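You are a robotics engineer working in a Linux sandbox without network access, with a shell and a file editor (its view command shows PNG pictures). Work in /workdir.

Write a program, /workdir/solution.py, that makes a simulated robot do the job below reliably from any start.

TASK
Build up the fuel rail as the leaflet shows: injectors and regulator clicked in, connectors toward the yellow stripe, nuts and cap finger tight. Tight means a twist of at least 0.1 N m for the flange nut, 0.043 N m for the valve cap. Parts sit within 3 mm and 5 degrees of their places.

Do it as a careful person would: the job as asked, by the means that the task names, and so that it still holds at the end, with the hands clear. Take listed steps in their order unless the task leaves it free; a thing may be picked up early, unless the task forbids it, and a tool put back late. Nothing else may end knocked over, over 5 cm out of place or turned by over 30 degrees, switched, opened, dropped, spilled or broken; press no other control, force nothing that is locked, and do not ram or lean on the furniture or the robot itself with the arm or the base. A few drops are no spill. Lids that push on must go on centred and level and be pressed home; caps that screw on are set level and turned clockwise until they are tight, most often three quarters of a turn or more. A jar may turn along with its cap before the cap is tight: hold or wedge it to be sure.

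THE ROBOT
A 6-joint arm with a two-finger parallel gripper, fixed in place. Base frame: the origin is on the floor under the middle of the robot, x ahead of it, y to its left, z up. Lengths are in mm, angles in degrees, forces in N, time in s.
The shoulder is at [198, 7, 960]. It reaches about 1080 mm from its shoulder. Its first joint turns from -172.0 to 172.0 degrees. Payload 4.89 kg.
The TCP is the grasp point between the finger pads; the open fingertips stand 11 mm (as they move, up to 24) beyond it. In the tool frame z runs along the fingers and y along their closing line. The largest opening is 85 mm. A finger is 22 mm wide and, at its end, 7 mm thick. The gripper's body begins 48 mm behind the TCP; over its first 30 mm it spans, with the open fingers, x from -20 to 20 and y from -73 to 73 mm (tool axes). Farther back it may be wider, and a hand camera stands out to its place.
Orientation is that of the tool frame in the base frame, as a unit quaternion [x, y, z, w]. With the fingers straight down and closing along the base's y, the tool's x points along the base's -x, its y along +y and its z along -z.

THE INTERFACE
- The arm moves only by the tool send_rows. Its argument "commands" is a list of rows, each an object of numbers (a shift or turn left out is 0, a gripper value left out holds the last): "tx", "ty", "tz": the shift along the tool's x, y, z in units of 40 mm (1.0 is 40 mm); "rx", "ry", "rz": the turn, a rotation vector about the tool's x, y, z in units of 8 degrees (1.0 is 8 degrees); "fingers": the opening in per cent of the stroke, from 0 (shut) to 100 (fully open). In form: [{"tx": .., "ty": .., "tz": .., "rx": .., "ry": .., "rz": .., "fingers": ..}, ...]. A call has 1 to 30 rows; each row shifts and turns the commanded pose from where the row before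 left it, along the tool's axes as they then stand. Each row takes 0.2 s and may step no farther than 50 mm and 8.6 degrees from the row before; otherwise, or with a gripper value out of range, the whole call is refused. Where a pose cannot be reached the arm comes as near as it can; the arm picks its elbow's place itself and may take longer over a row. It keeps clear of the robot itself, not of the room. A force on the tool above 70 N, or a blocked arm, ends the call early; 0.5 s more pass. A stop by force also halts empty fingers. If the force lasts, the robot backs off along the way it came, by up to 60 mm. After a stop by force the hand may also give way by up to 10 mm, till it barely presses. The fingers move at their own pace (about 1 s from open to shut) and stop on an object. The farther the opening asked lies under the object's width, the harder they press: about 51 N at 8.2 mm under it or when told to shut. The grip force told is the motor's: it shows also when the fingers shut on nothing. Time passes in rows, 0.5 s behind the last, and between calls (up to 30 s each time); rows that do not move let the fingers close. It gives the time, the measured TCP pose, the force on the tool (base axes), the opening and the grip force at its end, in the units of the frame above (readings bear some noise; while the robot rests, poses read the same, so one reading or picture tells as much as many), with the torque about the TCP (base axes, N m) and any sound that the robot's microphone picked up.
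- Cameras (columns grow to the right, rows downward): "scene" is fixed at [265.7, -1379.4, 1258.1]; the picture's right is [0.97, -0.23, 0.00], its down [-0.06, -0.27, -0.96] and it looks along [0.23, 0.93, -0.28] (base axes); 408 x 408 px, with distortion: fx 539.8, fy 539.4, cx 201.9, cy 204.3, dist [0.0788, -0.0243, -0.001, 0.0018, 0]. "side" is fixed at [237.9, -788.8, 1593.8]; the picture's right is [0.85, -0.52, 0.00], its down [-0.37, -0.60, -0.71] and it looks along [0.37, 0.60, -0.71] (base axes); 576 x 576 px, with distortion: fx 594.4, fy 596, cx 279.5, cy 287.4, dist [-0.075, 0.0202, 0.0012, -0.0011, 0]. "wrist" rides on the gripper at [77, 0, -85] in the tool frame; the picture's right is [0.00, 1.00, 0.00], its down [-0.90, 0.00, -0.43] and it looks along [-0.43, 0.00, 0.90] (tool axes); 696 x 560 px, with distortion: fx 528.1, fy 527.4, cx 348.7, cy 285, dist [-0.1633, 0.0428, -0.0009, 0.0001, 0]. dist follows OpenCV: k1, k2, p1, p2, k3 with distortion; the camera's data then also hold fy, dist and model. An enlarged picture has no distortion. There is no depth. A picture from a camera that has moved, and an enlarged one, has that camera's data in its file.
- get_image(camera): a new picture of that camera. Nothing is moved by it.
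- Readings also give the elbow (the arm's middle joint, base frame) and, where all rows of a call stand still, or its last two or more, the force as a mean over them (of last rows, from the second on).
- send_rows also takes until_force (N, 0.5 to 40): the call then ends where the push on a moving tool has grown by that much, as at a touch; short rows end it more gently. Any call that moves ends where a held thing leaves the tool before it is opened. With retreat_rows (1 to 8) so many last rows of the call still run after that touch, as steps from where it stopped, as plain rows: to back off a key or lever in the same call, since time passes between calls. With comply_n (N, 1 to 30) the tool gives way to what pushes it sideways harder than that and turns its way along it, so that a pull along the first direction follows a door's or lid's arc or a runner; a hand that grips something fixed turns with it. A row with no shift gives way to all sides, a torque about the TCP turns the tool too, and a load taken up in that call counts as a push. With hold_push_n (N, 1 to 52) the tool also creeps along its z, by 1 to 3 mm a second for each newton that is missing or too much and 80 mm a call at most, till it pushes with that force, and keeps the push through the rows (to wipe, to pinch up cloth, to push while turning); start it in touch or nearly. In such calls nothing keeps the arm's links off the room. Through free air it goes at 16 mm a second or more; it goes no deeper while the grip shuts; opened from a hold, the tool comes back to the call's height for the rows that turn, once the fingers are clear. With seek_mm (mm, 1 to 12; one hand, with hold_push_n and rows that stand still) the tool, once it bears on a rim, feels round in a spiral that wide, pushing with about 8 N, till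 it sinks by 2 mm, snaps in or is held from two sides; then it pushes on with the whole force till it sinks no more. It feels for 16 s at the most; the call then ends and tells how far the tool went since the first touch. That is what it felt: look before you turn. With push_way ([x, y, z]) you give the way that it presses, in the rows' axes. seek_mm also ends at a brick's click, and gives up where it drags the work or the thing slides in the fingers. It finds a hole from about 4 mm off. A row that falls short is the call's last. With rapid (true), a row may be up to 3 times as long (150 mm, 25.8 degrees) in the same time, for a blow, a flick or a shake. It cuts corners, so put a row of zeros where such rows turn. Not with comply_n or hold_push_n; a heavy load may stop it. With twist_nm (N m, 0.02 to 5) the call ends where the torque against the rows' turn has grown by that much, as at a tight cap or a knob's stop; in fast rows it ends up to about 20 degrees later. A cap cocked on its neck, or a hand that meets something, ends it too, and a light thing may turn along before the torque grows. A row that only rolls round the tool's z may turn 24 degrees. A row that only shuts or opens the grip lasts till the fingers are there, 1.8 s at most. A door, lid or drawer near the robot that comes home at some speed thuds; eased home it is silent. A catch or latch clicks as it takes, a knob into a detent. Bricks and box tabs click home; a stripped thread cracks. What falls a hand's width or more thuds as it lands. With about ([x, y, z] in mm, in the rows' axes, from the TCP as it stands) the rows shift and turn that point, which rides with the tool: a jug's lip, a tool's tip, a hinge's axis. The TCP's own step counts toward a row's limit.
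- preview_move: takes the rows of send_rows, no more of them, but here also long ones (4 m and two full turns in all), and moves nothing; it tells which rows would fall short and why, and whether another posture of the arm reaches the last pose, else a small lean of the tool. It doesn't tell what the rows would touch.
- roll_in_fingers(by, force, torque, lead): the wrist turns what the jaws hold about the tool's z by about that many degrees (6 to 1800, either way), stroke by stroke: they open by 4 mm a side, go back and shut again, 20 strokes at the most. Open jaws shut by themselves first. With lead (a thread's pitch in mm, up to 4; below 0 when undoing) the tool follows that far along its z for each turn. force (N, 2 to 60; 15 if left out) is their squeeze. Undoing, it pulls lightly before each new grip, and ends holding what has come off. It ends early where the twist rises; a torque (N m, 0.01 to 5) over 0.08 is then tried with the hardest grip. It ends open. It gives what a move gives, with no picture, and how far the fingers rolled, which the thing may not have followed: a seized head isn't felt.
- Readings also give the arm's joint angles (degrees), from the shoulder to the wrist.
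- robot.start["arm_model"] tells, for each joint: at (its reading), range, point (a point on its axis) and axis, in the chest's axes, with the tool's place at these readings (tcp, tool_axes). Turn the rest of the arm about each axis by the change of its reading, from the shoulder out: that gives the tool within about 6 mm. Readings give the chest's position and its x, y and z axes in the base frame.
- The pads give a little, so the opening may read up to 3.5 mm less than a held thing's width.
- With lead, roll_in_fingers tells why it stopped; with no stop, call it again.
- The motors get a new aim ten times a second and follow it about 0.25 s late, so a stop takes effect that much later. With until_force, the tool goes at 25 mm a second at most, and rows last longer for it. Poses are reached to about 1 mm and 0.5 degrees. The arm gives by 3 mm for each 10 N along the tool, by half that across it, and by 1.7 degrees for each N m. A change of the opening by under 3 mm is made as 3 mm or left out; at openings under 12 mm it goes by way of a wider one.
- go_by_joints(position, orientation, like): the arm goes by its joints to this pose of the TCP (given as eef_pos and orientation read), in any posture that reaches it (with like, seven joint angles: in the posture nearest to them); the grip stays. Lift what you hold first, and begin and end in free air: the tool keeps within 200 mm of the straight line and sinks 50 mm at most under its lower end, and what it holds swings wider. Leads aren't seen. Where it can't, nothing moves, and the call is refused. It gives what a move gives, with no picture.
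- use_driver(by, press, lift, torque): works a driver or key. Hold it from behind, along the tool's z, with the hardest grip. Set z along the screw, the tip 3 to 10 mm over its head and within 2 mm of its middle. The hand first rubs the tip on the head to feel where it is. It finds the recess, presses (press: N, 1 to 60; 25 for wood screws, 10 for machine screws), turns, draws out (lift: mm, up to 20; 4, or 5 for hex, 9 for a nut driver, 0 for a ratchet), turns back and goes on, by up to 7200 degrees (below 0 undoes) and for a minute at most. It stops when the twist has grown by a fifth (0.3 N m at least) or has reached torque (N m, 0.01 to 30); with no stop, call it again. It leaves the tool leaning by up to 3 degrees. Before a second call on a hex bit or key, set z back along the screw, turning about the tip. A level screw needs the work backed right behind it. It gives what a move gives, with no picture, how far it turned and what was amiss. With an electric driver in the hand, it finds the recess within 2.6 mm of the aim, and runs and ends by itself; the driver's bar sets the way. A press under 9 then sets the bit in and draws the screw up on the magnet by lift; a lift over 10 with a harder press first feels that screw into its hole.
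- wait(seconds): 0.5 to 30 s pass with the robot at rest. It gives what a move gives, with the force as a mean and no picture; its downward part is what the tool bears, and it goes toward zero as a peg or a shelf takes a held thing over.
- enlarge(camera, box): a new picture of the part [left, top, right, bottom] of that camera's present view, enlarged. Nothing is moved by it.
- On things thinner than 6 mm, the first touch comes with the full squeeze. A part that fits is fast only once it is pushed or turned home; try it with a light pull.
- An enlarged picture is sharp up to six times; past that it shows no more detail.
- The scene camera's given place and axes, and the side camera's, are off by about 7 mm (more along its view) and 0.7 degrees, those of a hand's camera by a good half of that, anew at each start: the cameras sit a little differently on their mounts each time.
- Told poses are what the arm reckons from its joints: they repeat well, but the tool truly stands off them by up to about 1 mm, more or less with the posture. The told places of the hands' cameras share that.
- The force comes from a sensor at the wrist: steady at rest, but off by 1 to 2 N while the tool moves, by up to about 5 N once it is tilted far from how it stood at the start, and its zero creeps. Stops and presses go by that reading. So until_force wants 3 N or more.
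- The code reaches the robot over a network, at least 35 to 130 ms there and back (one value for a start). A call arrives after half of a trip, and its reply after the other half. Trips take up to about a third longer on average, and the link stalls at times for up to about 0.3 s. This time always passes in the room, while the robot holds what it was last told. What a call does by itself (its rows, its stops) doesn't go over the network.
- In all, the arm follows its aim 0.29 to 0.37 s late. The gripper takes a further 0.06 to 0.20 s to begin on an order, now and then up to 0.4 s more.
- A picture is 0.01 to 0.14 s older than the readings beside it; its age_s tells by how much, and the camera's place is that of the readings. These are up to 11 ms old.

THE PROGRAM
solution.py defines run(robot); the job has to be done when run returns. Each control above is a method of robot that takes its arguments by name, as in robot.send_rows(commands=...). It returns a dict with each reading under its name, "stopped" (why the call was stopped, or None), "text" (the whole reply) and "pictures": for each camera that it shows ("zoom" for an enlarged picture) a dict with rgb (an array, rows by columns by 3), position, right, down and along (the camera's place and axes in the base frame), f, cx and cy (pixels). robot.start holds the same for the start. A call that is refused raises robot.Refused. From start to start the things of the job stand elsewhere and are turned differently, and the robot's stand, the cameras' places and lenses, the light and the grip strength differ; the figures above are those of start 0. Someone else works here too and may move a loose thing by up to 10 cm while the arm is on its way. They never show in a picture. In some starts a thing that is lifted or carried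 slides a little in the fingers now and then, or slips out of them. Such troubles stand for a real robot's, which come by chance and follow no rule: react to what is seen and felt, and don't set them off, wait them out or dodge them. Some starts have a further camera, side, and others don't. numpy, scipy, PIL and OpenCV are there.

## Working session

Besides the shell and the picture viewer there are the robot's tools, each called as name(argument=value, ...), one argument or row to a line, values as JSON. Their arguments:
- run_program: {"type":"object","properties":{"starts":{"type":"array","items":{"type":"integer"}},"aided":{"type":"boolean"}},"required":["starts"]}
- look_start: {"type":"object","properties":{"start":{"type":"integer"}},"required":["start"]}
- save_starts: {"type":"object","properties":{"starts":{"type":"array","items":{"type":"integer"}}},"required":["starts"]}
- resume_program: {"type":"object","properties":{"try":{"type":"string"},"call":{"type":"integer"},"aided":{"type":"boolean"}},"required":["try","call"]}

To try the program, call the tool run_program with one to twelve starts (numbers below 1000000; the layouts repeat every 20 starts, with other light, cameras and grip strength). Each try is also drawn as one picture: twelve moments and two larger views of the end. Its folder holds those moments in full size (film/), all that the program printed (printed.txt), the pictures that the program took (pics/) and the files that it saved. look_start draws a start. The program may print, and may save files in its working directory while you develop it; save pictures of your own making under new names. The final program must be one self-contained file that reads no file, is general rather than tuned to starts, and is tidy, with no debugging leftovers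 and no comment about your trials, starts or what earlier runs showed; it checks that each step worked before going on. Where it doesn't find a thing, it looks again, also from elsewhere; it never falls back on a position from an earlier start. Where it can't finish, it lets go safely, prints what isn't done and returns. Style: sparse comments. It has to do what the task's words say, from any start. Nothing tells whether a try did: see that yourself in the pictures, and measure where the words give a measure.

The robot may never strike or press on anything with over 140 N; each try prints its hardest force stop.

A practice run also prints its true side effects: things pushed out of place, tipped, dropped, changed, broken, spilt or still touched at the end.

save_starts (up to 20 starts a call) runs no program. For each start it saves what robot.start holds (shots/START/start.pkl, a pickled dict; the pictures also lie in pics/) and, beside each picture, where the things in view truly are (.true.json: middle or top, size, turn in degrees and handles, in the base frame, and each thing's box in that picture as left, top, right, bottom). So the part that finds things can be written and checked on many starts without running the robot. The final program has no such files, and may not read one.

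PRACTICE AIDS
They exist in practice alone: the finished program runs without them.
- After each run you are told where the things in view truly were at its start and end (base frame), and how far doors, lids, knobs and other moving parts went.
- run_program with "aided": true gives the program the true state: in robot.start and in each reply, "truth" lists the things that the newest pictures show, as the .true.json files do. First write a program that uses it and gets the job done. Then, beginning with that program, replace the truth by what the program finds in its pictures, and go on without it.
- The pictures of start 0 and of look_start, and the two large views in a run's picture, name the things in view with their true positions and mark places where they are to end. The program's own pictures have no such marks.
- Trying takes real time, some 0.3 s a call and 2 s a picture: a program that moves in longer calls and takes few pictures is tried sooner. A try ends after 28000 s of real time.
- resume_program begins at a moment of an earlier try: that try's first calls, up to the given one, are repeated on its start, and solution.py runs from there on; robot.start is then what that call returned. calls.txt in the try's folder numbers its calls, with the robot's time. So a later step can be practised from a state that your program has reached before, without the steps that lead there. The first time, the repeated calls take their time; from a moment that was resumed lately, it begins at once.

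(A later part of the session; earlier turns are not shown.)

```bash
cd /workdir && cat src/f_find.py src/g_arm.py
```

```text
def refine(shape, pose, views, others, reaches, spread):
    """Fits a shape to its edges in some pictures; gives the pose, and its agreement with them."""
    def posed(x):
        return pose @ shift(shape.middle) @ nudge(x) @ shift(-shape.middle)

    x, spread = np.zeros(6), np.array(spread, float)
    for reach in reaches:
        matches = [match_edges(view, shape, posed(x), others(view), reach) for view in views]
        weights = np.concatenate([m.weights for m in matches])
        if weights.sum() < 5:
            return pose, 0.0, 0.0
        tolerance = max(reach / 3, 0.12, 0.4 / max(m.scale for m in matches))
        x = least_squares(lambda x: np.concatenate([m.misses(posed(x)) for m in matches]), weights, spread, tolerance, x)
    return posed(x), *agreement(matches, posed(x))


def agreement(matches, pose):
    """The share of the edge points that were found in their places, and their number."""
    good = sum(m.weights[np.abs(m.misses(pose)) < max(0.3, 0.7 / m.scale)].sum() for m in matches)
    sought = max(sum(m.sought for m in matches), 20)
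    return good / sought, sought


def overlap(thing, view, screens):
    """How much of its coloured patch the picture and the model of a thing have in common."""
    corners = view.project(thing.solids.corners.reshape(-1, 3))
    pixels = np.stack(np.meshgrid(*np.linspace(corners.min(0), corners.max(0), 50).T), -1).reshape(-1, 2)
    rays = view.rays(pixels)
    depth, stuff = thing.solids.cast(view.eye, rays)
    shown = view.shows(pixels) & (depth < screens.cast(view.eye, rays)[0])
    expected, seen = stuff == thing.kind.mark, sample(view.tints[thing.kind.mark], pixels[None])[0] > 0.5
    return np.sum(shown & expected & seen) / max(np.sum(shown & (expected | seen)), 1)


def outline(view, solids, grow=0.0):
    """The mask of the pixels that the bodies cover, grown by some mm."""
    mask = np.zeros(view.size[::-1], np.uint8)
    for corners, middle in zip(solids.corners, solids.balls[:, :3]):
        corners = np.vstack([corners, (corners + np.roll(corners, 1, 0)) / 2])
        if ((corners - view.eye) @ view.camera[:3, 2]).min() > 10:
            hull = cv2.convexHull(view.project(corners).round().astype(np.int32))
            cv2.fillConvexPoly(mask, hull, 1)
            cv2.polylines(mask, [hull], True, 1, 1 + int(2 * grow * view.focal[0] / norm(middle - view.eye)))
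    return mask > 0


class Evidence:
    """For each stuff and pixel of a picture, how much it speaks for that stuff where no known thing accounts for it."""

    def __init__(self, view, screens, known):
        tints, light = view.tints, -0.9 * view.tints[BLACK]
        dark = np.maximum(ramp(-light, 0.45, 0.85) * tints[STEEL], ramp(-light, 1, 1.4)) * (1 - tints[GREEN]) * (1 - tints[BLUE])
        looks = {**tints, BLACK: dark, STEEL: tints[STEEL] * (1 - dark * 0.7), WHITE: tints[STEEL] * ramp(light, 0, 0.2)}
        maps = np.stack([looks[stuff] - 0.4 for stuff in sorted(looks)])
        for alike in ([STEEL, BLACK, WHITE], [BRASS, YELLOW], [GREEN], [BLUE]):
            taken = outline(view, known.only(np.isin(known.stuff, alike)), 1.5)
            maps[alike] = np.where(taken, np.minimum(maps[alike], -0.01), maps[alike])
        self.view, self.maps = view, np.pad(maps * ~outline(view, screens, 1), ((0, 0), (1, 1), (1, 1)))

    def patches(self, kind, level):
        """The middles of the patches of colour that may belong to this kind."""
        view = self.view
        mask = (self.maps[kind.mark, 1:-1, 1:-1] > 0).astype(np.uint8)
        scale = view.focal[0] / norm(view.on_level(view.size / 2, level) - view.eye)
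        kernel = cv2.getStructuringElement(cv2.MORPH_ELLIPSE, (int(2 * scale) * 2 + 1,) * 2)
        mask = cv2.morphologyEx(mask, cv2.MORPH_CLOSE, kernel)
        if kind.mark == WHITE:
            mask = cv2.morphologyEx(mask, cv2.MORPH_OPEN, kernel, iterations=4)
        _, labels, stats, middles = cv2.connectedComponentsWithStats(mask)
        deep = self.maps[YELLOW, 1:-1, 1:-1] > -0.1 if kind.mark == BRASS else mask
        for count, core, pixel in zip(stats[1:, 4], np.bincount(labels.ravel(), deep.ravel())[1:], middles[1:]):
            size = ((view.on_level(pixel, level) - view.eye) @ view.camera[:3, 2] / view.focal[0]) ** 2
            if kind.area[0] < count * size < kind.area[1] and core * size > kind.area[0] / 3:
                yield pixel

    def likeness(self, shape, axes, origins):
        """For many poses, how well the colours agree, how much of the shape is in sight, and how much could be."""
        skin = probes(shape)
        points = skin[:, :3] @ axes.transpose(0, 2, 1) + origins[:, None]
        facing = np.maximum(((skin[:, 3:6] @ axes.transpose(0, 2, 1)) * unit(self.view.eye - points)).sum(-1), 0)
        pixels = np.clip(self.view.project(points).round().astype(int) + 1, 0, self.view.size + 1)
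        votes = self.maps[skin[:, 6].astype(int), pixels[..., 1], pixels[..., 0]]
        return (votes * facing) @ skin[:, 7], ((votes != 0) * facing) @ skin[:, 7], facing @ skin[:, 7]


@lru_cache(None)
def probes(shape):
    """A few skin points of each stuff, weighted so that small coloured patches count."""
    rows = []
    for stuff in np.unique(shape.skin[:, 6]):
        skin = shape.skin[shape.skin[:, 6] == stuff]
        share = skin[:, 7].sum() / shape.skin[:, 7].sum()
        count = int(30 + share * max(220, skin[:, 7].sum() / 120))
        picked = np.random.default_rng(0).choice(len(skin), count, p=skin[:, 7] / skin[:, 7].sum())
        rows.append(np.c_[skin[picked, :7], np.full(count, skin[:, 7].sum() / count / share ** 0.3)])
    return np.vstack(rows)


def best_poses(kind, evidence, axes, origins, count):
    """The few distinct poses that agree best with the colours, each slid and turned on the bench to agree better."""
    def score(axes, origins):
        return sum(e.likeness(kind.shape, axes, origins)[0] for e in evidence)

    middle, picked = kind.shape.middle, []
    for i in np.argsort(-score(axes, origins))[:200]:
        pose = frame(axes[i], origins[i])
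        if len(picked) < count and all(apart(kind, pose, other)[1] > 50 for other in picked):
            picked.append(pose)
    for pose in picked:
        for size, (move, turn) in product((1, 0.5, 0.2), ((X, 0), (Y, 0), (0 * X, 12))):
            steps = size * np.array([0, *np.linspace(-1, 1, 12)])[:, None]
            axes = Rotation.from_rotvec(steps * turn * Z, degrees=True).as_matrix() @ pose[:3, :3]
            way = spin(Z, bearing(pose[:3, 0] if pose[2, 2] > 0.99 or kind in (RAIL, LEAFLET) else pose[:3, 2]))[:3, :3] @ move
            origins = carry(pose, middle) + steps * way * 0.3 * kind.shape.radius - axes @ middle
            best = np.argmax(score(axes, origins))
            pose = frame(axes[best], origins[best])
        yield pose


def apart(kind, a, b):
    """How far two poses of a kind lie apart, in mm and degrees, its symmetry aside."""
    distance = norm(carry(a, kind.shape.middle) - carry(b, kind.shape.middle))
    roll = abs(wrap(bearing(a[:3, :3].T @ b[:3, 0]), kind.period)) if kind.period else 0
    return distance, max(angle_between(a[:3, 2], b[:3, 2]), roll)


def foot(kind, pose):
    return carry(pose, kind.shape.points)[:, 2].min()


def slid(kind, pose, view, level):
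    """The pose, moved along the line of sight until the thing's foot is at this level."""
    sight = carry(pose, kind.shape.middle) - view.eye
    return shift(sight * (level - foot(kind, pose)) / sight[2]) @ pose


def turned_like(kind, pose, other):
    """Of the poses in which the thing looks the same, the one nearest to another."""
    roll = bearing(pose[:3, :3].T @ other[:3, 0])
    return pose @ spin(Z, kind.period * round(roll / kind.period) if kind.period else roll)


class Scene:
    """What is known of the bench and the things on it."""

    def __init__(self):
        self.level = BENCH
        self.things = []
        self.fences = []

    def first(self, kind):
        return next((thing for thing in self.things if thing.kind is kind), None)

    def loose(self, kind):
        return [thing for thing in self.things if thing.kind is kind and not thing.fitted]

    def lacks(self, kind):
        return sum(thing.kind is kind for thing in self.things) < NEEDED.get(kind, 1)

    def solids(self, without=None):
        return Solids.join([thing.solids for thing in self.things if thing is not without])

    def top(self):
        return slab((-3000, 3000), (-3000, 3000), (-100, 0), shift(self.level * Z))

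    def hindrances(self, without=None):
        return Solids.join([self.solids(without), *self.fences])

    def obstacles(self, without=None):
        return Solids.join([self.top(), self.hindrances(without)])

    def screens(self, without=None):
        """For a picture, the bodies that may hide a thing in it."""
        solids = self.solids(without)
        return lambda view: Solids.join([solids, view.hand])

    def evidence(self, view, without=None):
        leaflet = [thing.solids for thing in self.things if thing.kind is LEAFLET]
        return Evidence(view, Solids.join([view.hand, *leaflet]), self.solids(without))

    def on_bench(self, point):
        manifold = self.first(MANIFOLD)
        if manifold is None:
            return True
        x, y, _ = carry(inverse(manifold.pose), point)
        return abs(x) < WORK_SIDE and WORK_FRONT < y < WORK_BACK

    def floor(self, kind, view, pixel):
        """The height of what a thing seen at this pixel rests on."""
        if kind is RAIL or not kind.rests:
            return self.level
        under = Solids.join([self.top(), *(thing.solids for thing in self.things if not thing.kind.rests)])
        under = under.only(under.balls[:, 2] < self.level + 50)
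        ray = view.rays(pixel)
        return max(self.level, view.eye[2] + ray[2] * min(under.cast(view.eye, ray[None])[0][0], 3000) - 12)

    def settle(self, kind, pose, views, without=None, rough=3.0, spread=None):
        """The thing at the pose near this one that fits the pictures."""
        reaches, screens = [r for r in (12, 6, 3, 2, 1.3, 0.8) if r <= rough] + [0.5], self.screens(without)
        spread = spread or ((4, 4, 4, 8, 8, 8) if kind.rests else (20, 20, 0.7, 0.01, 0.01, 10))
        thing = Thing(kind, *refine(kind.shape, pose, views, screens, reaches, spread))
        thing.seen_from = norm(thing.middle - views[0].eye)
        if kind is INJECTOR:
            thing.colours = overlap(thing, views[0], screens(views[0]))
        return thing

    def polish(self, thing, view, without=None):
        """The best fit among those that start turned from this one."""
        kind = thing.kind
        for _ in range(3):
            starts = [thing.pose @ variant for variant in kind.variants]
            if kind is RAIL:
                starts = [slid(kind, pose, view, self.level) for pose in starts]
            best = max((self.settle(kind, pose, [view], without) for pose in starts), key=lambda t: t.merit)
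            if best.merit < 1.1 * thing.merit:
                return max(best, thing, key=lambda t: t.merit)
            thing = best
        return thing

    def rest(self, thing, view):
        """Makes good what a single picture leaves open: the thing's distance, and a slight tilt."""
        kind, middle = thing.kind, thing.middle
        if angle_between(thing.pose[:3, 2], Z) < (8 if kind is RAIL else 5):
            thing.pose = pointing(Z, thing.pose[:3, 0], middle) @ shift(-kind.shape.middle)
        if foot(kind, thing.pose) < self.level + 3:
            thing.pose = slid(kind, thing.pose, view, self.level)
        return thing

    def guesses(self, kind, evidence, pixel):
        """For each way in which it may rest, the likeliest poses of a thing seen at this pixel."""
        view = evidence.view
        ray, floor = view.rays(pixel), self.floor(kind, view, pixel)
        offsets, corners = np.array(list(product(*kind.leeway, [0]))), kind.shape.solids.corners.reshape(-1, 3)
        for axes in kind.turns:
            anchors = axes @ np.array(kind.anchor, float)
            heights = floor + anchors[:, 2] - (axes[:, 2] @ corners.T).min(1)
            origins = view.eye + np.outer((heights - view.eye[2]) / ray[2], ray) - anchors
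            origins = (origins[:, None] + offsets @ axes.transpose(0, 2, 1)).reshape(-1, 3)
            yield from best_poses(kind, [evidence], np.repeat(axes, len(offsets), 0), origins, 2)

    def spot(self, kind, view, without=None, near=None, within=130.0):
        """The things of this kind that a picture shows, besides the known ones, the clearest first."""
        evidence, found, large = self.evidence(view, without), [], kind.shape.radius > 50
        for pixel in evidence.patches(kind, self.level + 15):
            point = view.on_level(pixel, self.level + 15)
            if self.on_bench(point) and (near is None or norm((point - near)[:2]) < within):
                thing = max((self.settle(kind, pose, [view], without, 6 if large else 3)
                             for pose in self.guesses(kind, evidence, pixel)), key=lambda t: t.merit)
                if kind.rests:
                    thing = self.polish(thing, view, without)
                votes, seen, whole = np.ravel(evidence.likeness(kind.shape, thing.pose[None, :3, :3], thing.pose[None, :3, 3]))
                thing.quality *= ramp(votes / max(seen, 1), -0.1, 0.15) * ramp(seen / whole, 0.3, 0.7)
                found.append(thing)
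        return sorted(found, key=lambda thing: -thing.quality)

    def gone(self, thing, view):
        """Whether a picture shows that a loose thing is not where it was."""
        if thing.fitted or not thing.kind.rests:
            return False
        evidence = self.evidence(view, thing)
        votes, seen, whole = np.ravel(evidence.likeness(thing.kind.shape, thing.pose[None, :3, :3], thing.pose[None, :3, 3]))
        hidden = self.solids(thing).cast(view.eye, unit(thing.middle - view.eye)[None])[0][0] < norm(thing.middle - view.eye)
        return seen > 0.7 * whole and votes < -0.25 * seen and not hidden

    def find_leaflet(self, views):
        manifold = self.first(MANIFOLD).pose
        evidence = [self.evidence(view) for view in views]
        poses = np.array([manifold @ shift([x, y, 0]) @ spin(Z, yaw) for x, y, yaw in
                          product(range(-240, 241, 40), range(140, 321, 20), range(-24, 25, 8))])
        pose = next(best_poses(LEAFLET, evidence, poses[:, :3, :3], poses[:, :3, 3], 1))
        return self.settle(LEAFLET, pose, views, rough=12)


def slab(xs, ys, zs, place):
    s = Shape(1000)
    s.box(xs, ys, zs, NOTHING, place)
    return s.bodies[0]


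def calibrate(views, pose):
    """The manifold's pose and the camera's offset from its told place, from the manifold and the finger pads."""
    outlines, pads, nothing = manifold_shape(fine=False), pads_shape(views[0].gap), Solids.join([])
    x, spread = np.zeros(12), np.array([5, 5, 5, 0.6, 0.6, 0.6, 30, 30, 30, 0.01, 0.01, 10])
    for reach in (12, 8, 5, 3, 2, 1.2, 0.7, 0.5):
        for view in views:
            view.camera = view.told @ nudge(x[:6])
        shape = MANIFOLD.shape if reach < 2.5 else outlines
        matches = [match_edges(view, shape, pose @ nudge(x[6:]), view.hand, reach) for view in views]
        fingers = [match_edges(view, pads, view.tool, nothing, min(reach, 5)) for view in views]

        def misses(x):
            offset, manifold = nudge(x[:6]), pose @ nudge(x[6:])
            return np.concatenate([m.misses(manifold, m.view.told @ offset) for m in matches]
                                  + [m.misses(m.view.tool, m.view.told @ offset) for m in fingers])

        weights = np.concatenate([m.weights for m in matches] + [6 * m.weights for m in fingers])
        x = least_squares(misses, weights, spread, max(0.2, reach / 3), x)
    for view in views:
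        view.camera = view.told @ nudge(x[:6])
    return Thing(MANIFOLD, pose @ nudge(x[6:]), *agreement(matches, pose @ nudge(x[6:]))), nudge(x[:6])


# ---------------------------------------------------------------- moves

ROW, ROW_UNITS = ('tx', 'ty', 'tz', 'rx', 'ry', 'rz'), np.array([40, 40, 40, 8, 8, 8])
GIVE = 0.3  # mm for each newton along the tool


class Arm:
    """Sends the moves and keeps the last readings."""

    def __init__(self, robot):
        self.robot, self.clicks = robot, 0
        self.read(robot.start)

    def read(self, reply, aim=None):
        self.pose = frame(Rotation.from_quat(reply['orientation']).as_matrix(), reply['eef_pos'])
        self.gap, self.force = reply['finger_gap'], np.array(reply['force'])
        self.stopped, self.text = reply.get('stopped'), reply.get('text', '')
        self.clicks += sum(line.count('snap') + line.count('click') for line in self.text.splitlines() if line.startswith('heard'))
        there = aim is not None and not self.stopped and np.all(np.abs(difference(aim, self.pose)) < [2, 2, 2, 1, 1, 1])
        self.aim = aim if there else self.pose
        return there

    def follow(self, poses, rest=1, **options):
        """Goes through the poses, with a row for each; tells whether it got to their end."""
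        poses = poses + poses[-1:] * rest
        for first in range(0, len(poses), 30):
            part = poses[first:first + 30]
            rows = [dict(zip(ROW, (difference(a, b) / ROW_UNITS).tolist())) for a, b in zip([self.aim] + part, part)]
            if not self.read(self.robot.send_rows(commands=rows, **options), part[-1]):
                return False
        return True

    def slide(self, pose, step=20.0, **options):
        return self.follow(straight(self.aim, pose, step), **options)

    def creep(self, pose):
        """Goes slowly, which leaves no error across the way but a steady one; the next move makes that good."""
        if self.slide(pose, 4):
            self.aim = frame(self.aim[:3, :3], self.pose[:3, 3])

    def grip(self, gap):
        if abs(gap - self.gap) > 1.5:
            self.read(self.robot.send_rows(commands=[{'fingers': float(np.clip(100 * gap / OPEN, 0, 100))}]), self.aim)

    def wait(self):
        self.read(self.robot.wait(seconds=1.0), self.aim)

    def push(self, force, rows=8, **options):
        """Pushes straight down for a while."""
        way = (-self.pose[2, :3]).tolist()
        self.read(self.robot.send_rows(commands=[{}] * rows, hold_push_n=force, push_way=way, **options))

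    def ease(self):
        """Takes the push off without moving."""
        for _ in range(3):
            if self.force[2] > 3:
                self.aim = self.pose
                self.slide(shift(GIVE * self.force[2] * Z) @ self.pose)

    def roll(self, angle, pitch, torque):
        """Turns a screw stroke by stroke; tells how far the fingers rolled."""
        reply = self.robot.roll_in_fingers(by=angle, force=20, torque=torque, lead=pitch if angle > 0 else -pitch)
        self.read(reply)
        return abs(reply['fingers rolled'])
```

```bash
cd /workdir && cat src/h_plan.py src/i_sight.py
```

```text
# ---------------------------------------------------------------- planning

STAND_OFF, LIFT, HOVER = 70.0, 40.0, 14.0


@dataclass
class Grasp:
    """The tool's pose in a part's frame."""
    tool: np.ndarray
    width: float
    cost: float


def grasps(centre, width, closings, leans, depth, cost=0.0):
    """Grasps around a point: the closing line turned about z, the fingers leaned about the closing line."""
    spots = [(0, d) for d in (11, 8, 5.5, 3.5) if d <= depth] + [(-6, 5), (6, 5), (-8, 3), (8, 3), (-4, 1), (4, 1)]
    angles = [(closing - 90, 180 + lean) for closing, lean in product(closings, leans)]
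    return [Grasp(frame(axes, centre + axes @ [aside, 0, deep - fingertip(width)]), width,
                  cost + 0.15 * (depth - deep) + 0.1 * abs(aside))
            for axes in Rotation.from_euler('ZY', angles, degrees=True).as_matrix() for aside, deep in spots]


LEANS = range(-150, 151, 15)
GRASPS = {
    INJECTOR: (grasps((0, 0, 38), 19, (90, 270), LEANS, 11)
               + grasps((7.2, 0, 41), 33.4, (-9, 0, 9, 171, 180, 189), LEANS, 11, 0.3)
               + grasps((0, 0, 62), 13.5, ROUND, LEANS, 8, 2)
               + grasps((0, 0, 20), 21, ROUND, LEANS, 8, 3)
               + grasps((0, 0, 5), 14.1, ROUND, range(45, 151, 15), 5.5, 4)),
    RAIL: [grasp for x in (0, -15, 15) for grasp in grasps((x, 0, 25), 21.5, (90, 270), range(-45, 46, 15), 11, abs(x) / 5)],
    REGULATOR: grasps((0, 0, 25), 37, ROUND, LEANS, 11),
    NUT: grasps((0, 0, 6), 13, range(30, 360, 60), LEANS, 3.5),
    CAP: grasps((0, 0, 9), 15.7, ROUND, LEANS, 5.5),
}


@dataclass
class Seat:
    """A place for a part in the frame of its host, and how far the part slides in to get there."""
    host: Thing
    place: np.ndarray
    entry: float = 0.0
    final: bool = False

    @property
    def pose(self):
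        return self.host.pose @ self.place


@dataclass
class Transfer:
    thing: Thing
    grasp: Grasp
    opening: float
    seat: Seat
    release: float


def lean_of(pose):
    return np.degrees(np.arccos(np.clip(-pose[..., 2, 2], -1, 1)))


class Planner:
    """Finds grasps, ways and viewpoints at which the robot has room."""

    def __init__(self, start, scene):
        self.kinematics, self.scene = Kinematics(start), scene
        self.stand = slab((-120, 120), (-120, 120), (-1000, 60), shift(self.kinematics.base))

    def room(self, pose, points, obstacles, far=15.0):
        """The least gap left by the arm, and by these points of the tool's frame."""
        joints = self.kinematics.solve(pose, 2)
        if joints is None:
            return -np.inf
        points, links = carry(pose, points), self.kinematics.links(joints)
        if np.linalg.norm(points[::12, None] - links[:10], axis=2).min() < 70:
            return -np.inf
        return min(obstacles.clearance(points, 0, far), obstacles.clearance(links, 60, far), self.stand.clearance(points, 0, far))

    def travel(self, a, b):
        a, b = self.kinematics.solve(a, 0), self.kinematics.solve(b)
        return np.inf if a is None or b is None else norm((b - a) * [2, 2, 1, 1, 1, 0.5])

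    def joint_line(self, a, b):
        """Poses, each a row apart, on the way on which all joints move evenly."""
        ends, count = (self.kinematics.solve(a, 0), self.kinematics.solve(b, 0)), 1
        if ends[0] is None or ends[1] is None:
            return straight(a, b, 40, 7)
        while True:
            poses = [self.kinematics.pose(joints) for joints in np.linspace(*ends, count + 1)]
            steps = np.array([difference(p, q) for p, q in zip(poses, poses[1:])])
            excess = np.max(np.linalg.norm(steps.reshape(-1, 2, 3), axis=2) / [42, 7.5])
            if excess <= 1:
                return poses[1:]
            count = int(np.ceil(count * excess))

    def raised(self, pose, height):
        """The pose at this height, drawn in toward the robot as far as it takes to be in reach."""
        inward = unit((self.kinematics.base - pose[:3, 3]) * [1, 1, 0])
        poses = (shift(max(height - pose[2, 3], 0) * Z + d * inward) @ pose for d in (0, 30, 70, 130, 200, -60, -120))
        return next((p for p in poses if self.kinematics.solve(p) is not None), pose)

    def route(self, start, goal, points, obstacles):
        """A low, free way for the hand with its load."""
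        def free(poses):
            between = (p for a, b in zip([start] + poses, poses) for p in straight(a, b, 22, 8))
            return all(self.room(p, points, obstacles) >= needed(p) for p in between)

        def needed(pose):
            return min(14, *(room - 1 + norm(pose[:3, 3] - end[:3, 3]) / 6 for end, room in ends))

        ends = [(end, self.room(end, points, obstacles)) for end in (start, goal)]
        floor = min(start[2, 3], goal[2, 3])
        backs = [(start, goal)] + [(start @ shift(-d * Z), goal @ shift(-d * Z)) for d in (80,)]
        for (first, last), rise in product(backs, (0, 40, 80, 130, 180, 250, 330, 420)):
            stops = [start, self.raised(first, floor + rise), self.raised(last, floor + rise), goal]
            poses = [p for a, b in zip(stops, stops[1:]) if norm(difference(a, b)) > 0.01 for p in self.joint_line(a, b)]
            if free(poses):
                return poses
        raise Trouble('there is no free way for the arm')

    def viewpoints(self, start, point, distance, yaws=range(0, 360, 30), unlike=None, without=None):
        """Poses from which the camera has a point in the middle of its picture, the handiest first."""
        options = []
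        for tilt, side, yaw in product((1, 15, 30, 45), range(0, 360, 30), yaws):
            way = np.cos(np.radians(tilt)) * Z + np.sin(np.radians(tilt)) * heading(side)
            pose = pointing(-way, heading(yaw), point + distance * way) @ inverse(MOUNT)
            if (tilt > 1 or side == 0) and (unlike is None or angle_between(way, unlike - point) > 25):
                options.append((tilt + lean_of(pose) / 2 + self.travel(start, pose) / 4, pose))
        obstacles, screens = self.scene.obstacles(), self.scene.solids(without)
        for cost, pose in sorted(options, key=lambda option: option[0]):
            eye = (pose @ MOUNT)[:3, 3]
            if (cost < np.inf and screens.cast(eye, unit(point - eye)[None])[0][0] > distance - 40
                    and self.room(pose, hand_shape(round(OPEN)).points, obstacles, 25) >= 25):
                yield pose

    def opening(self, kind, pose, grasp, rise, obstacles, margin):
        """How far the fingers can open around a part at this pose; None if it cannot be taken or left there."""
        def clear(gap, poses, solids, least):
            return all(self.room(p, hand_shape(round(gap)).points, solids, least + 1) > least for p in poses)

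        tool = pose @ grasp.tool
        if not clear(grasp.width, [tool], self.scene.top(), 1.2):
            return None
        own = kind.shape.solids.at(pose)
        if own.clearance(carry(tool, hand_shape(round(grasp.width + 2)).points), 0, 1) < 0:
            return None
        if not clear(grasp.width, [shift(h * Z) @ tool for h in np.linspace(0, rise, 4)], obstacles, margin):
            return None
        way = [tool @ shift(-d * Z) for d in (0, 8, 18, 30, 48, STAND_OFF)]
        for gap in (grasp.width + 14, grasp.width + 9, grasp.width + 5):
            if clear(gap, way, obstacles, margin) and clear(gap, way, Solids.join([own, self.scene.top()]), 1.2):
                return gap
        return None

    def landing(self, start, kind, grasp, seats, obstacles):
        """The nearest seat at which a part held like this can be left, and the opening for that."""
        ways = [(self.travel(start, seat.pose @ grasp.tool), seat) for seat in seats]
        for _, seat in sorted((way for way in ways if way[0] < np.inf), key=lambda way: way[0]):
            release = self.opening(kind, seat.pose, grasp, seat.entry + LIFT, obstacles, 1.0)
            if release:
                return seat, release
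        return None

    def transfer(self, start, thing, seats, steepest, margin):
        """The handiest way to bring a thing to one of the seats, with the tool leaning there by no more than steepest."""
        if not seats:
            return None
        options, grasps = [], GRASPS[thing.kind]
        tools = np.array([grasp.tool for grasp in grasps])
        here, there = thing.pose @ tools, seats[0].pose @ tools
        leans, askew = (lean_of(here), lean_of(there)), np.abs(here[:, 2, 1])
        costs = (leans[0] / 35) ** 2 + (leans[1] / 45) ** 2 + 4 * askew
        for i in np.flatnonzero((leans[0] < 70) & (leans[1] <= steepest) & (askew < 0.6)):
            options.append((grasps[i].cost + costs[i] + self.travel(start, here[i]) / 400, grasps[i]))
        obstacles = self.scene.hindrances(thing)
        for cost, grasp in sorted(options, key=lambda option: option[0]):
            opening = cost < np.inf and self.opening(thing.kind, thing.pose, grasp, LIFT, obstacles, margin)
            landing = opening and self.landing(thing.pose @ grasp.tool, thing.kind, grasp, seats, obstacles)
            if landing:
                return Transfer(thing, grasp, opening, *landing)
        return None
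# ---------------------------------------------------------------- getting about and looking

WANTED = (LARGE_BLOCK, SMALL_BLOCK, RAIL, REGULATOR, INJECTOR, CAP, NUT)
# Points around the manifold to look at, each with the camera's distance.
STATIONS = ((380, 30, 540), (0, 30, 540), (-380, 30, 540),
            *((x, y, 400) for y in (-100, 170) for x in (-450, -150, 150, 450)[::1 if y < 0 else -1]))


class Worker:
    """The arm with its camera, and what it knows of the bench."""

    def __init__(self, robot):
        self.robot, self.arm, self.scene = robot, Arm(robot), Scene()
        self.planner = Planner(robot.start, self.scene)
        self.lens = View(robot.start['pictures']['wrist'], np.zeros(3), np.eye(4), self.arm.pose, OPEN)
        self.bench, self.offset = None, np.eye(4)
        self.held, self.hold, self.missed = None, None, None

    def go(self, pose):
        for _ in range(3):
            points = hand_shape(round(self.arm.gap)).points
            if self.held:
                points = np.vstack([points, carry(self.hold, self.held.kind.shape.points)])
            poses = self.planner.route(self.arm.aim, pose, points, self.scene.obstacles(self.held))
            if not poses or self.arm.follow(poses):
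                return
            self.check_hold()
        raise Trouble('the arm does not get where it should')

    def check_hold(self):
        if self.held and self.arm.stopped:
            self.arm.wait()
        if self.held and self.arm.gap < 6:
            thing, self.held = self.held, None
            self.lose(thing, self.arm.pose[:3, 3], 'is not in the fingers')

    def lose(self, thing, point, words):
        self.scene.things.remove(thing)
        self.missed = point
        raise Trouble(f'the {thing.kind.name} {words}')

    def look(self, points=None):
        """A picture of the hand camera, enlarged around some points if they are given."""
        if points is None:
            picture = self.robot.get_image(camera='wrist')['pictures']['wrist']
        else:
            camera = self.arm.pose @ inverse(self.lens.tool) @ self.lens.told @ self.offset
            pixels, size = self.lens.project(points, camera), self.lens.size
            low, high = np.clip(pixels.min(0), 0, size), np.clip(pixels.max(0), 0, size)
            half = size * np.clip(np.max((high - low) / size), 1 / 6, 1) / 2
            middle = np.clip((low + high) / 2, half, size - half)
            box = np.r_[middle - half, middle + half].round().astype(int).tolist()
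            picture = self.robot.enlarge(camera='wrist', box=box)['pictures']['zoom']
        if self.bench is None:
            self.bench = bench_shade(picture['rgb'])
        return View(picture, self.bench, self.offset, self.arm.pose, self.arm.gap)

    def look_at(self, point, radius):
        return self.look(ball(point, radius))

    def face(self, point, distance, **wishes):
        """Takes the camera to where it sees a point; tells whether it could."""
        for pose in islice(self.planner.viewpoints(self.arm.aim, point, distance, **wishes), 3):
            try:
                self.go(pose)
                return True
            except Trouble:
                continue
        return False

    def find_manifold(self):
        """Finds the manifold from high up, and learns from it how the camera sits on the hand."""
        scene, base = self.scene, self.planner.kinematics.base
        scene.fences = [slab((-3000, 3000), (-3000, 3000), (0, min(300, self.arm.pose[2, 3] - BENCH - 40)), shift(BENCH * Z))]
        pictures = self.robot.start['pictures']
        fixed = pictures.get('side', pictures['scene'])
        aim = np.array(fixed['position']) + np.array(fixed['along']) * (BENCH - fixed['position'][2]) / fixed['along'][2]
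        for reach, turn in product((480, 700), (0, -35, 35, -70, 70, -105, 105)):
            side = bearing(aim - base) + turn
            if not self.face(base * [1, 1, 0] + reach * heading(side) + BENCH * Z, 600, yaws=[side + 90]):
                continue
            self.bench = None
            found = scene.spot(MANIFOLD, self.look())
            if found and found[0].quality > 0.2:
                pose, views = found[0].pose, []
                for x, yaw in ((0, 90), (-150, 0), (150, -90)):
                    if self.face(carry(pose, [x, 0, 30]), 470, yaws=[bearing(pose[:3, 3] - base) + yaw]):
                        views.append(self.look())
                        if len(views) == 1:
                            pose = (scene.spot(MANIFOLD, views[0]) + found)[0].pose
                manifold, offset = calibrate(views, pose) if len(views) > 1 else (found[0], self.offset)
                if manifold.quality > 0.5:
                    self.offset, scene.level = offset, manifold.pose[2, 3]
                    scene.things.append(manifold)
                    return views
        raise Trouble('the manifold is not to be seen')

    def survey(self):
        """Learns where everything is."""
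        scene, views = self.scene, self.find_manifold()
        manifold = scene.first(MANIFOLD).pose
        leaflet = scene.find_leaflet(views)
        scene.things.append(leaflet)
        self.search(WANTED, STATIONS[:3])
        scene.fences = [slab((-1500, 1500), (WORK_BACK, 1500), (0, 330), manifold),
                        slab((-235, 235), (-10, 190), (0, 305), leaflet.pose @ spin(X, -27.5))]
        self.search(WANTED)

    def search(self, kinds, stations=STATIONS, near=None):
        """Looks over the bench, first around a point, until all things of these kinds are known."""
        scene = self.scene
        manifold = scene.first(MANIFOLD).pose
        places = [(carry(manifold, [x, y, 0]), distance) for x, y, distance in stations]
        if near is not None:
            places.insert(0, (np.r_[near[:2], scene.level], 420))
        for point, distance in places:
            if not any(scene.lacks(kind) for kind in kinds):
                break
            if self.face(point, distance, yaws=bearing(manifold[:3, 0]) + np.arange(0, 360, 90)):
                self.scan()
            rail = scene.first(RAIL)
            if rail and not rail.fitted and rail.seen_from > 450 and self.face(rail.middle, 420, without=rail):
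                scene.things.remove(rail)
                self.scan()

    def scan(self):
        """Forgets the loose things that are gone from their places in view, and takes note of new ones."""
        scene, view = self.scene, self.look()
        scene.things = [thing for thing in scene.things if not scene.gone(thing, view)]
        for kind in WANTED:
            for pixel in scene.evidence(view).patches(kind, scene.level + 15) if scene.lacks(kind) else ():
                point = view.on_level(pixel, scene.level + 15)
                if scene.lacks(kind) and scene.on_bench(point) and view.shows(pixel, 20):
                    close = view if kind is RAIL else self.look_at(point, kind.shape.radius + 15)
                    for thing in scene.spot(kind, close, near=point, within=kind.shape.radius + 5)[:1]:
                        if thing.quality > kind.sure:
                            scene.things.append(scene.rest(thing, close))

    def locate(self, thing):
        """Measures a thing anew from where the camera is."""
        scene, kind = self.scene, thing.kind
        view = self.look_at(thing.middle, kind.shape.radius + 12)
        found = [scene.settle(kind, thing.pose, [view], thing, rough) for rough in (2, 6)]
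        if not (thing.seat and max(t.quality * t.colours ** 3 for t in found) > 0.45):
            found += scene.spot(kind, view, thing, thing.middle, kind.shape.radius + 10)
        found = [t for t in found if t.quality > 0.35]
        if not found:
            self.lose(thing, thing.middle, 'is not where it was')
        best = scene.rest(max(found, key=lambda t: t.merit), view)
        if apart(kind, best.pose, thing.pose)[0] > 6:
            thing.seat = None
        thing.pose, thing.seen_from = turned_like(kind, best.pose, thing.pose), best.seen_from
```

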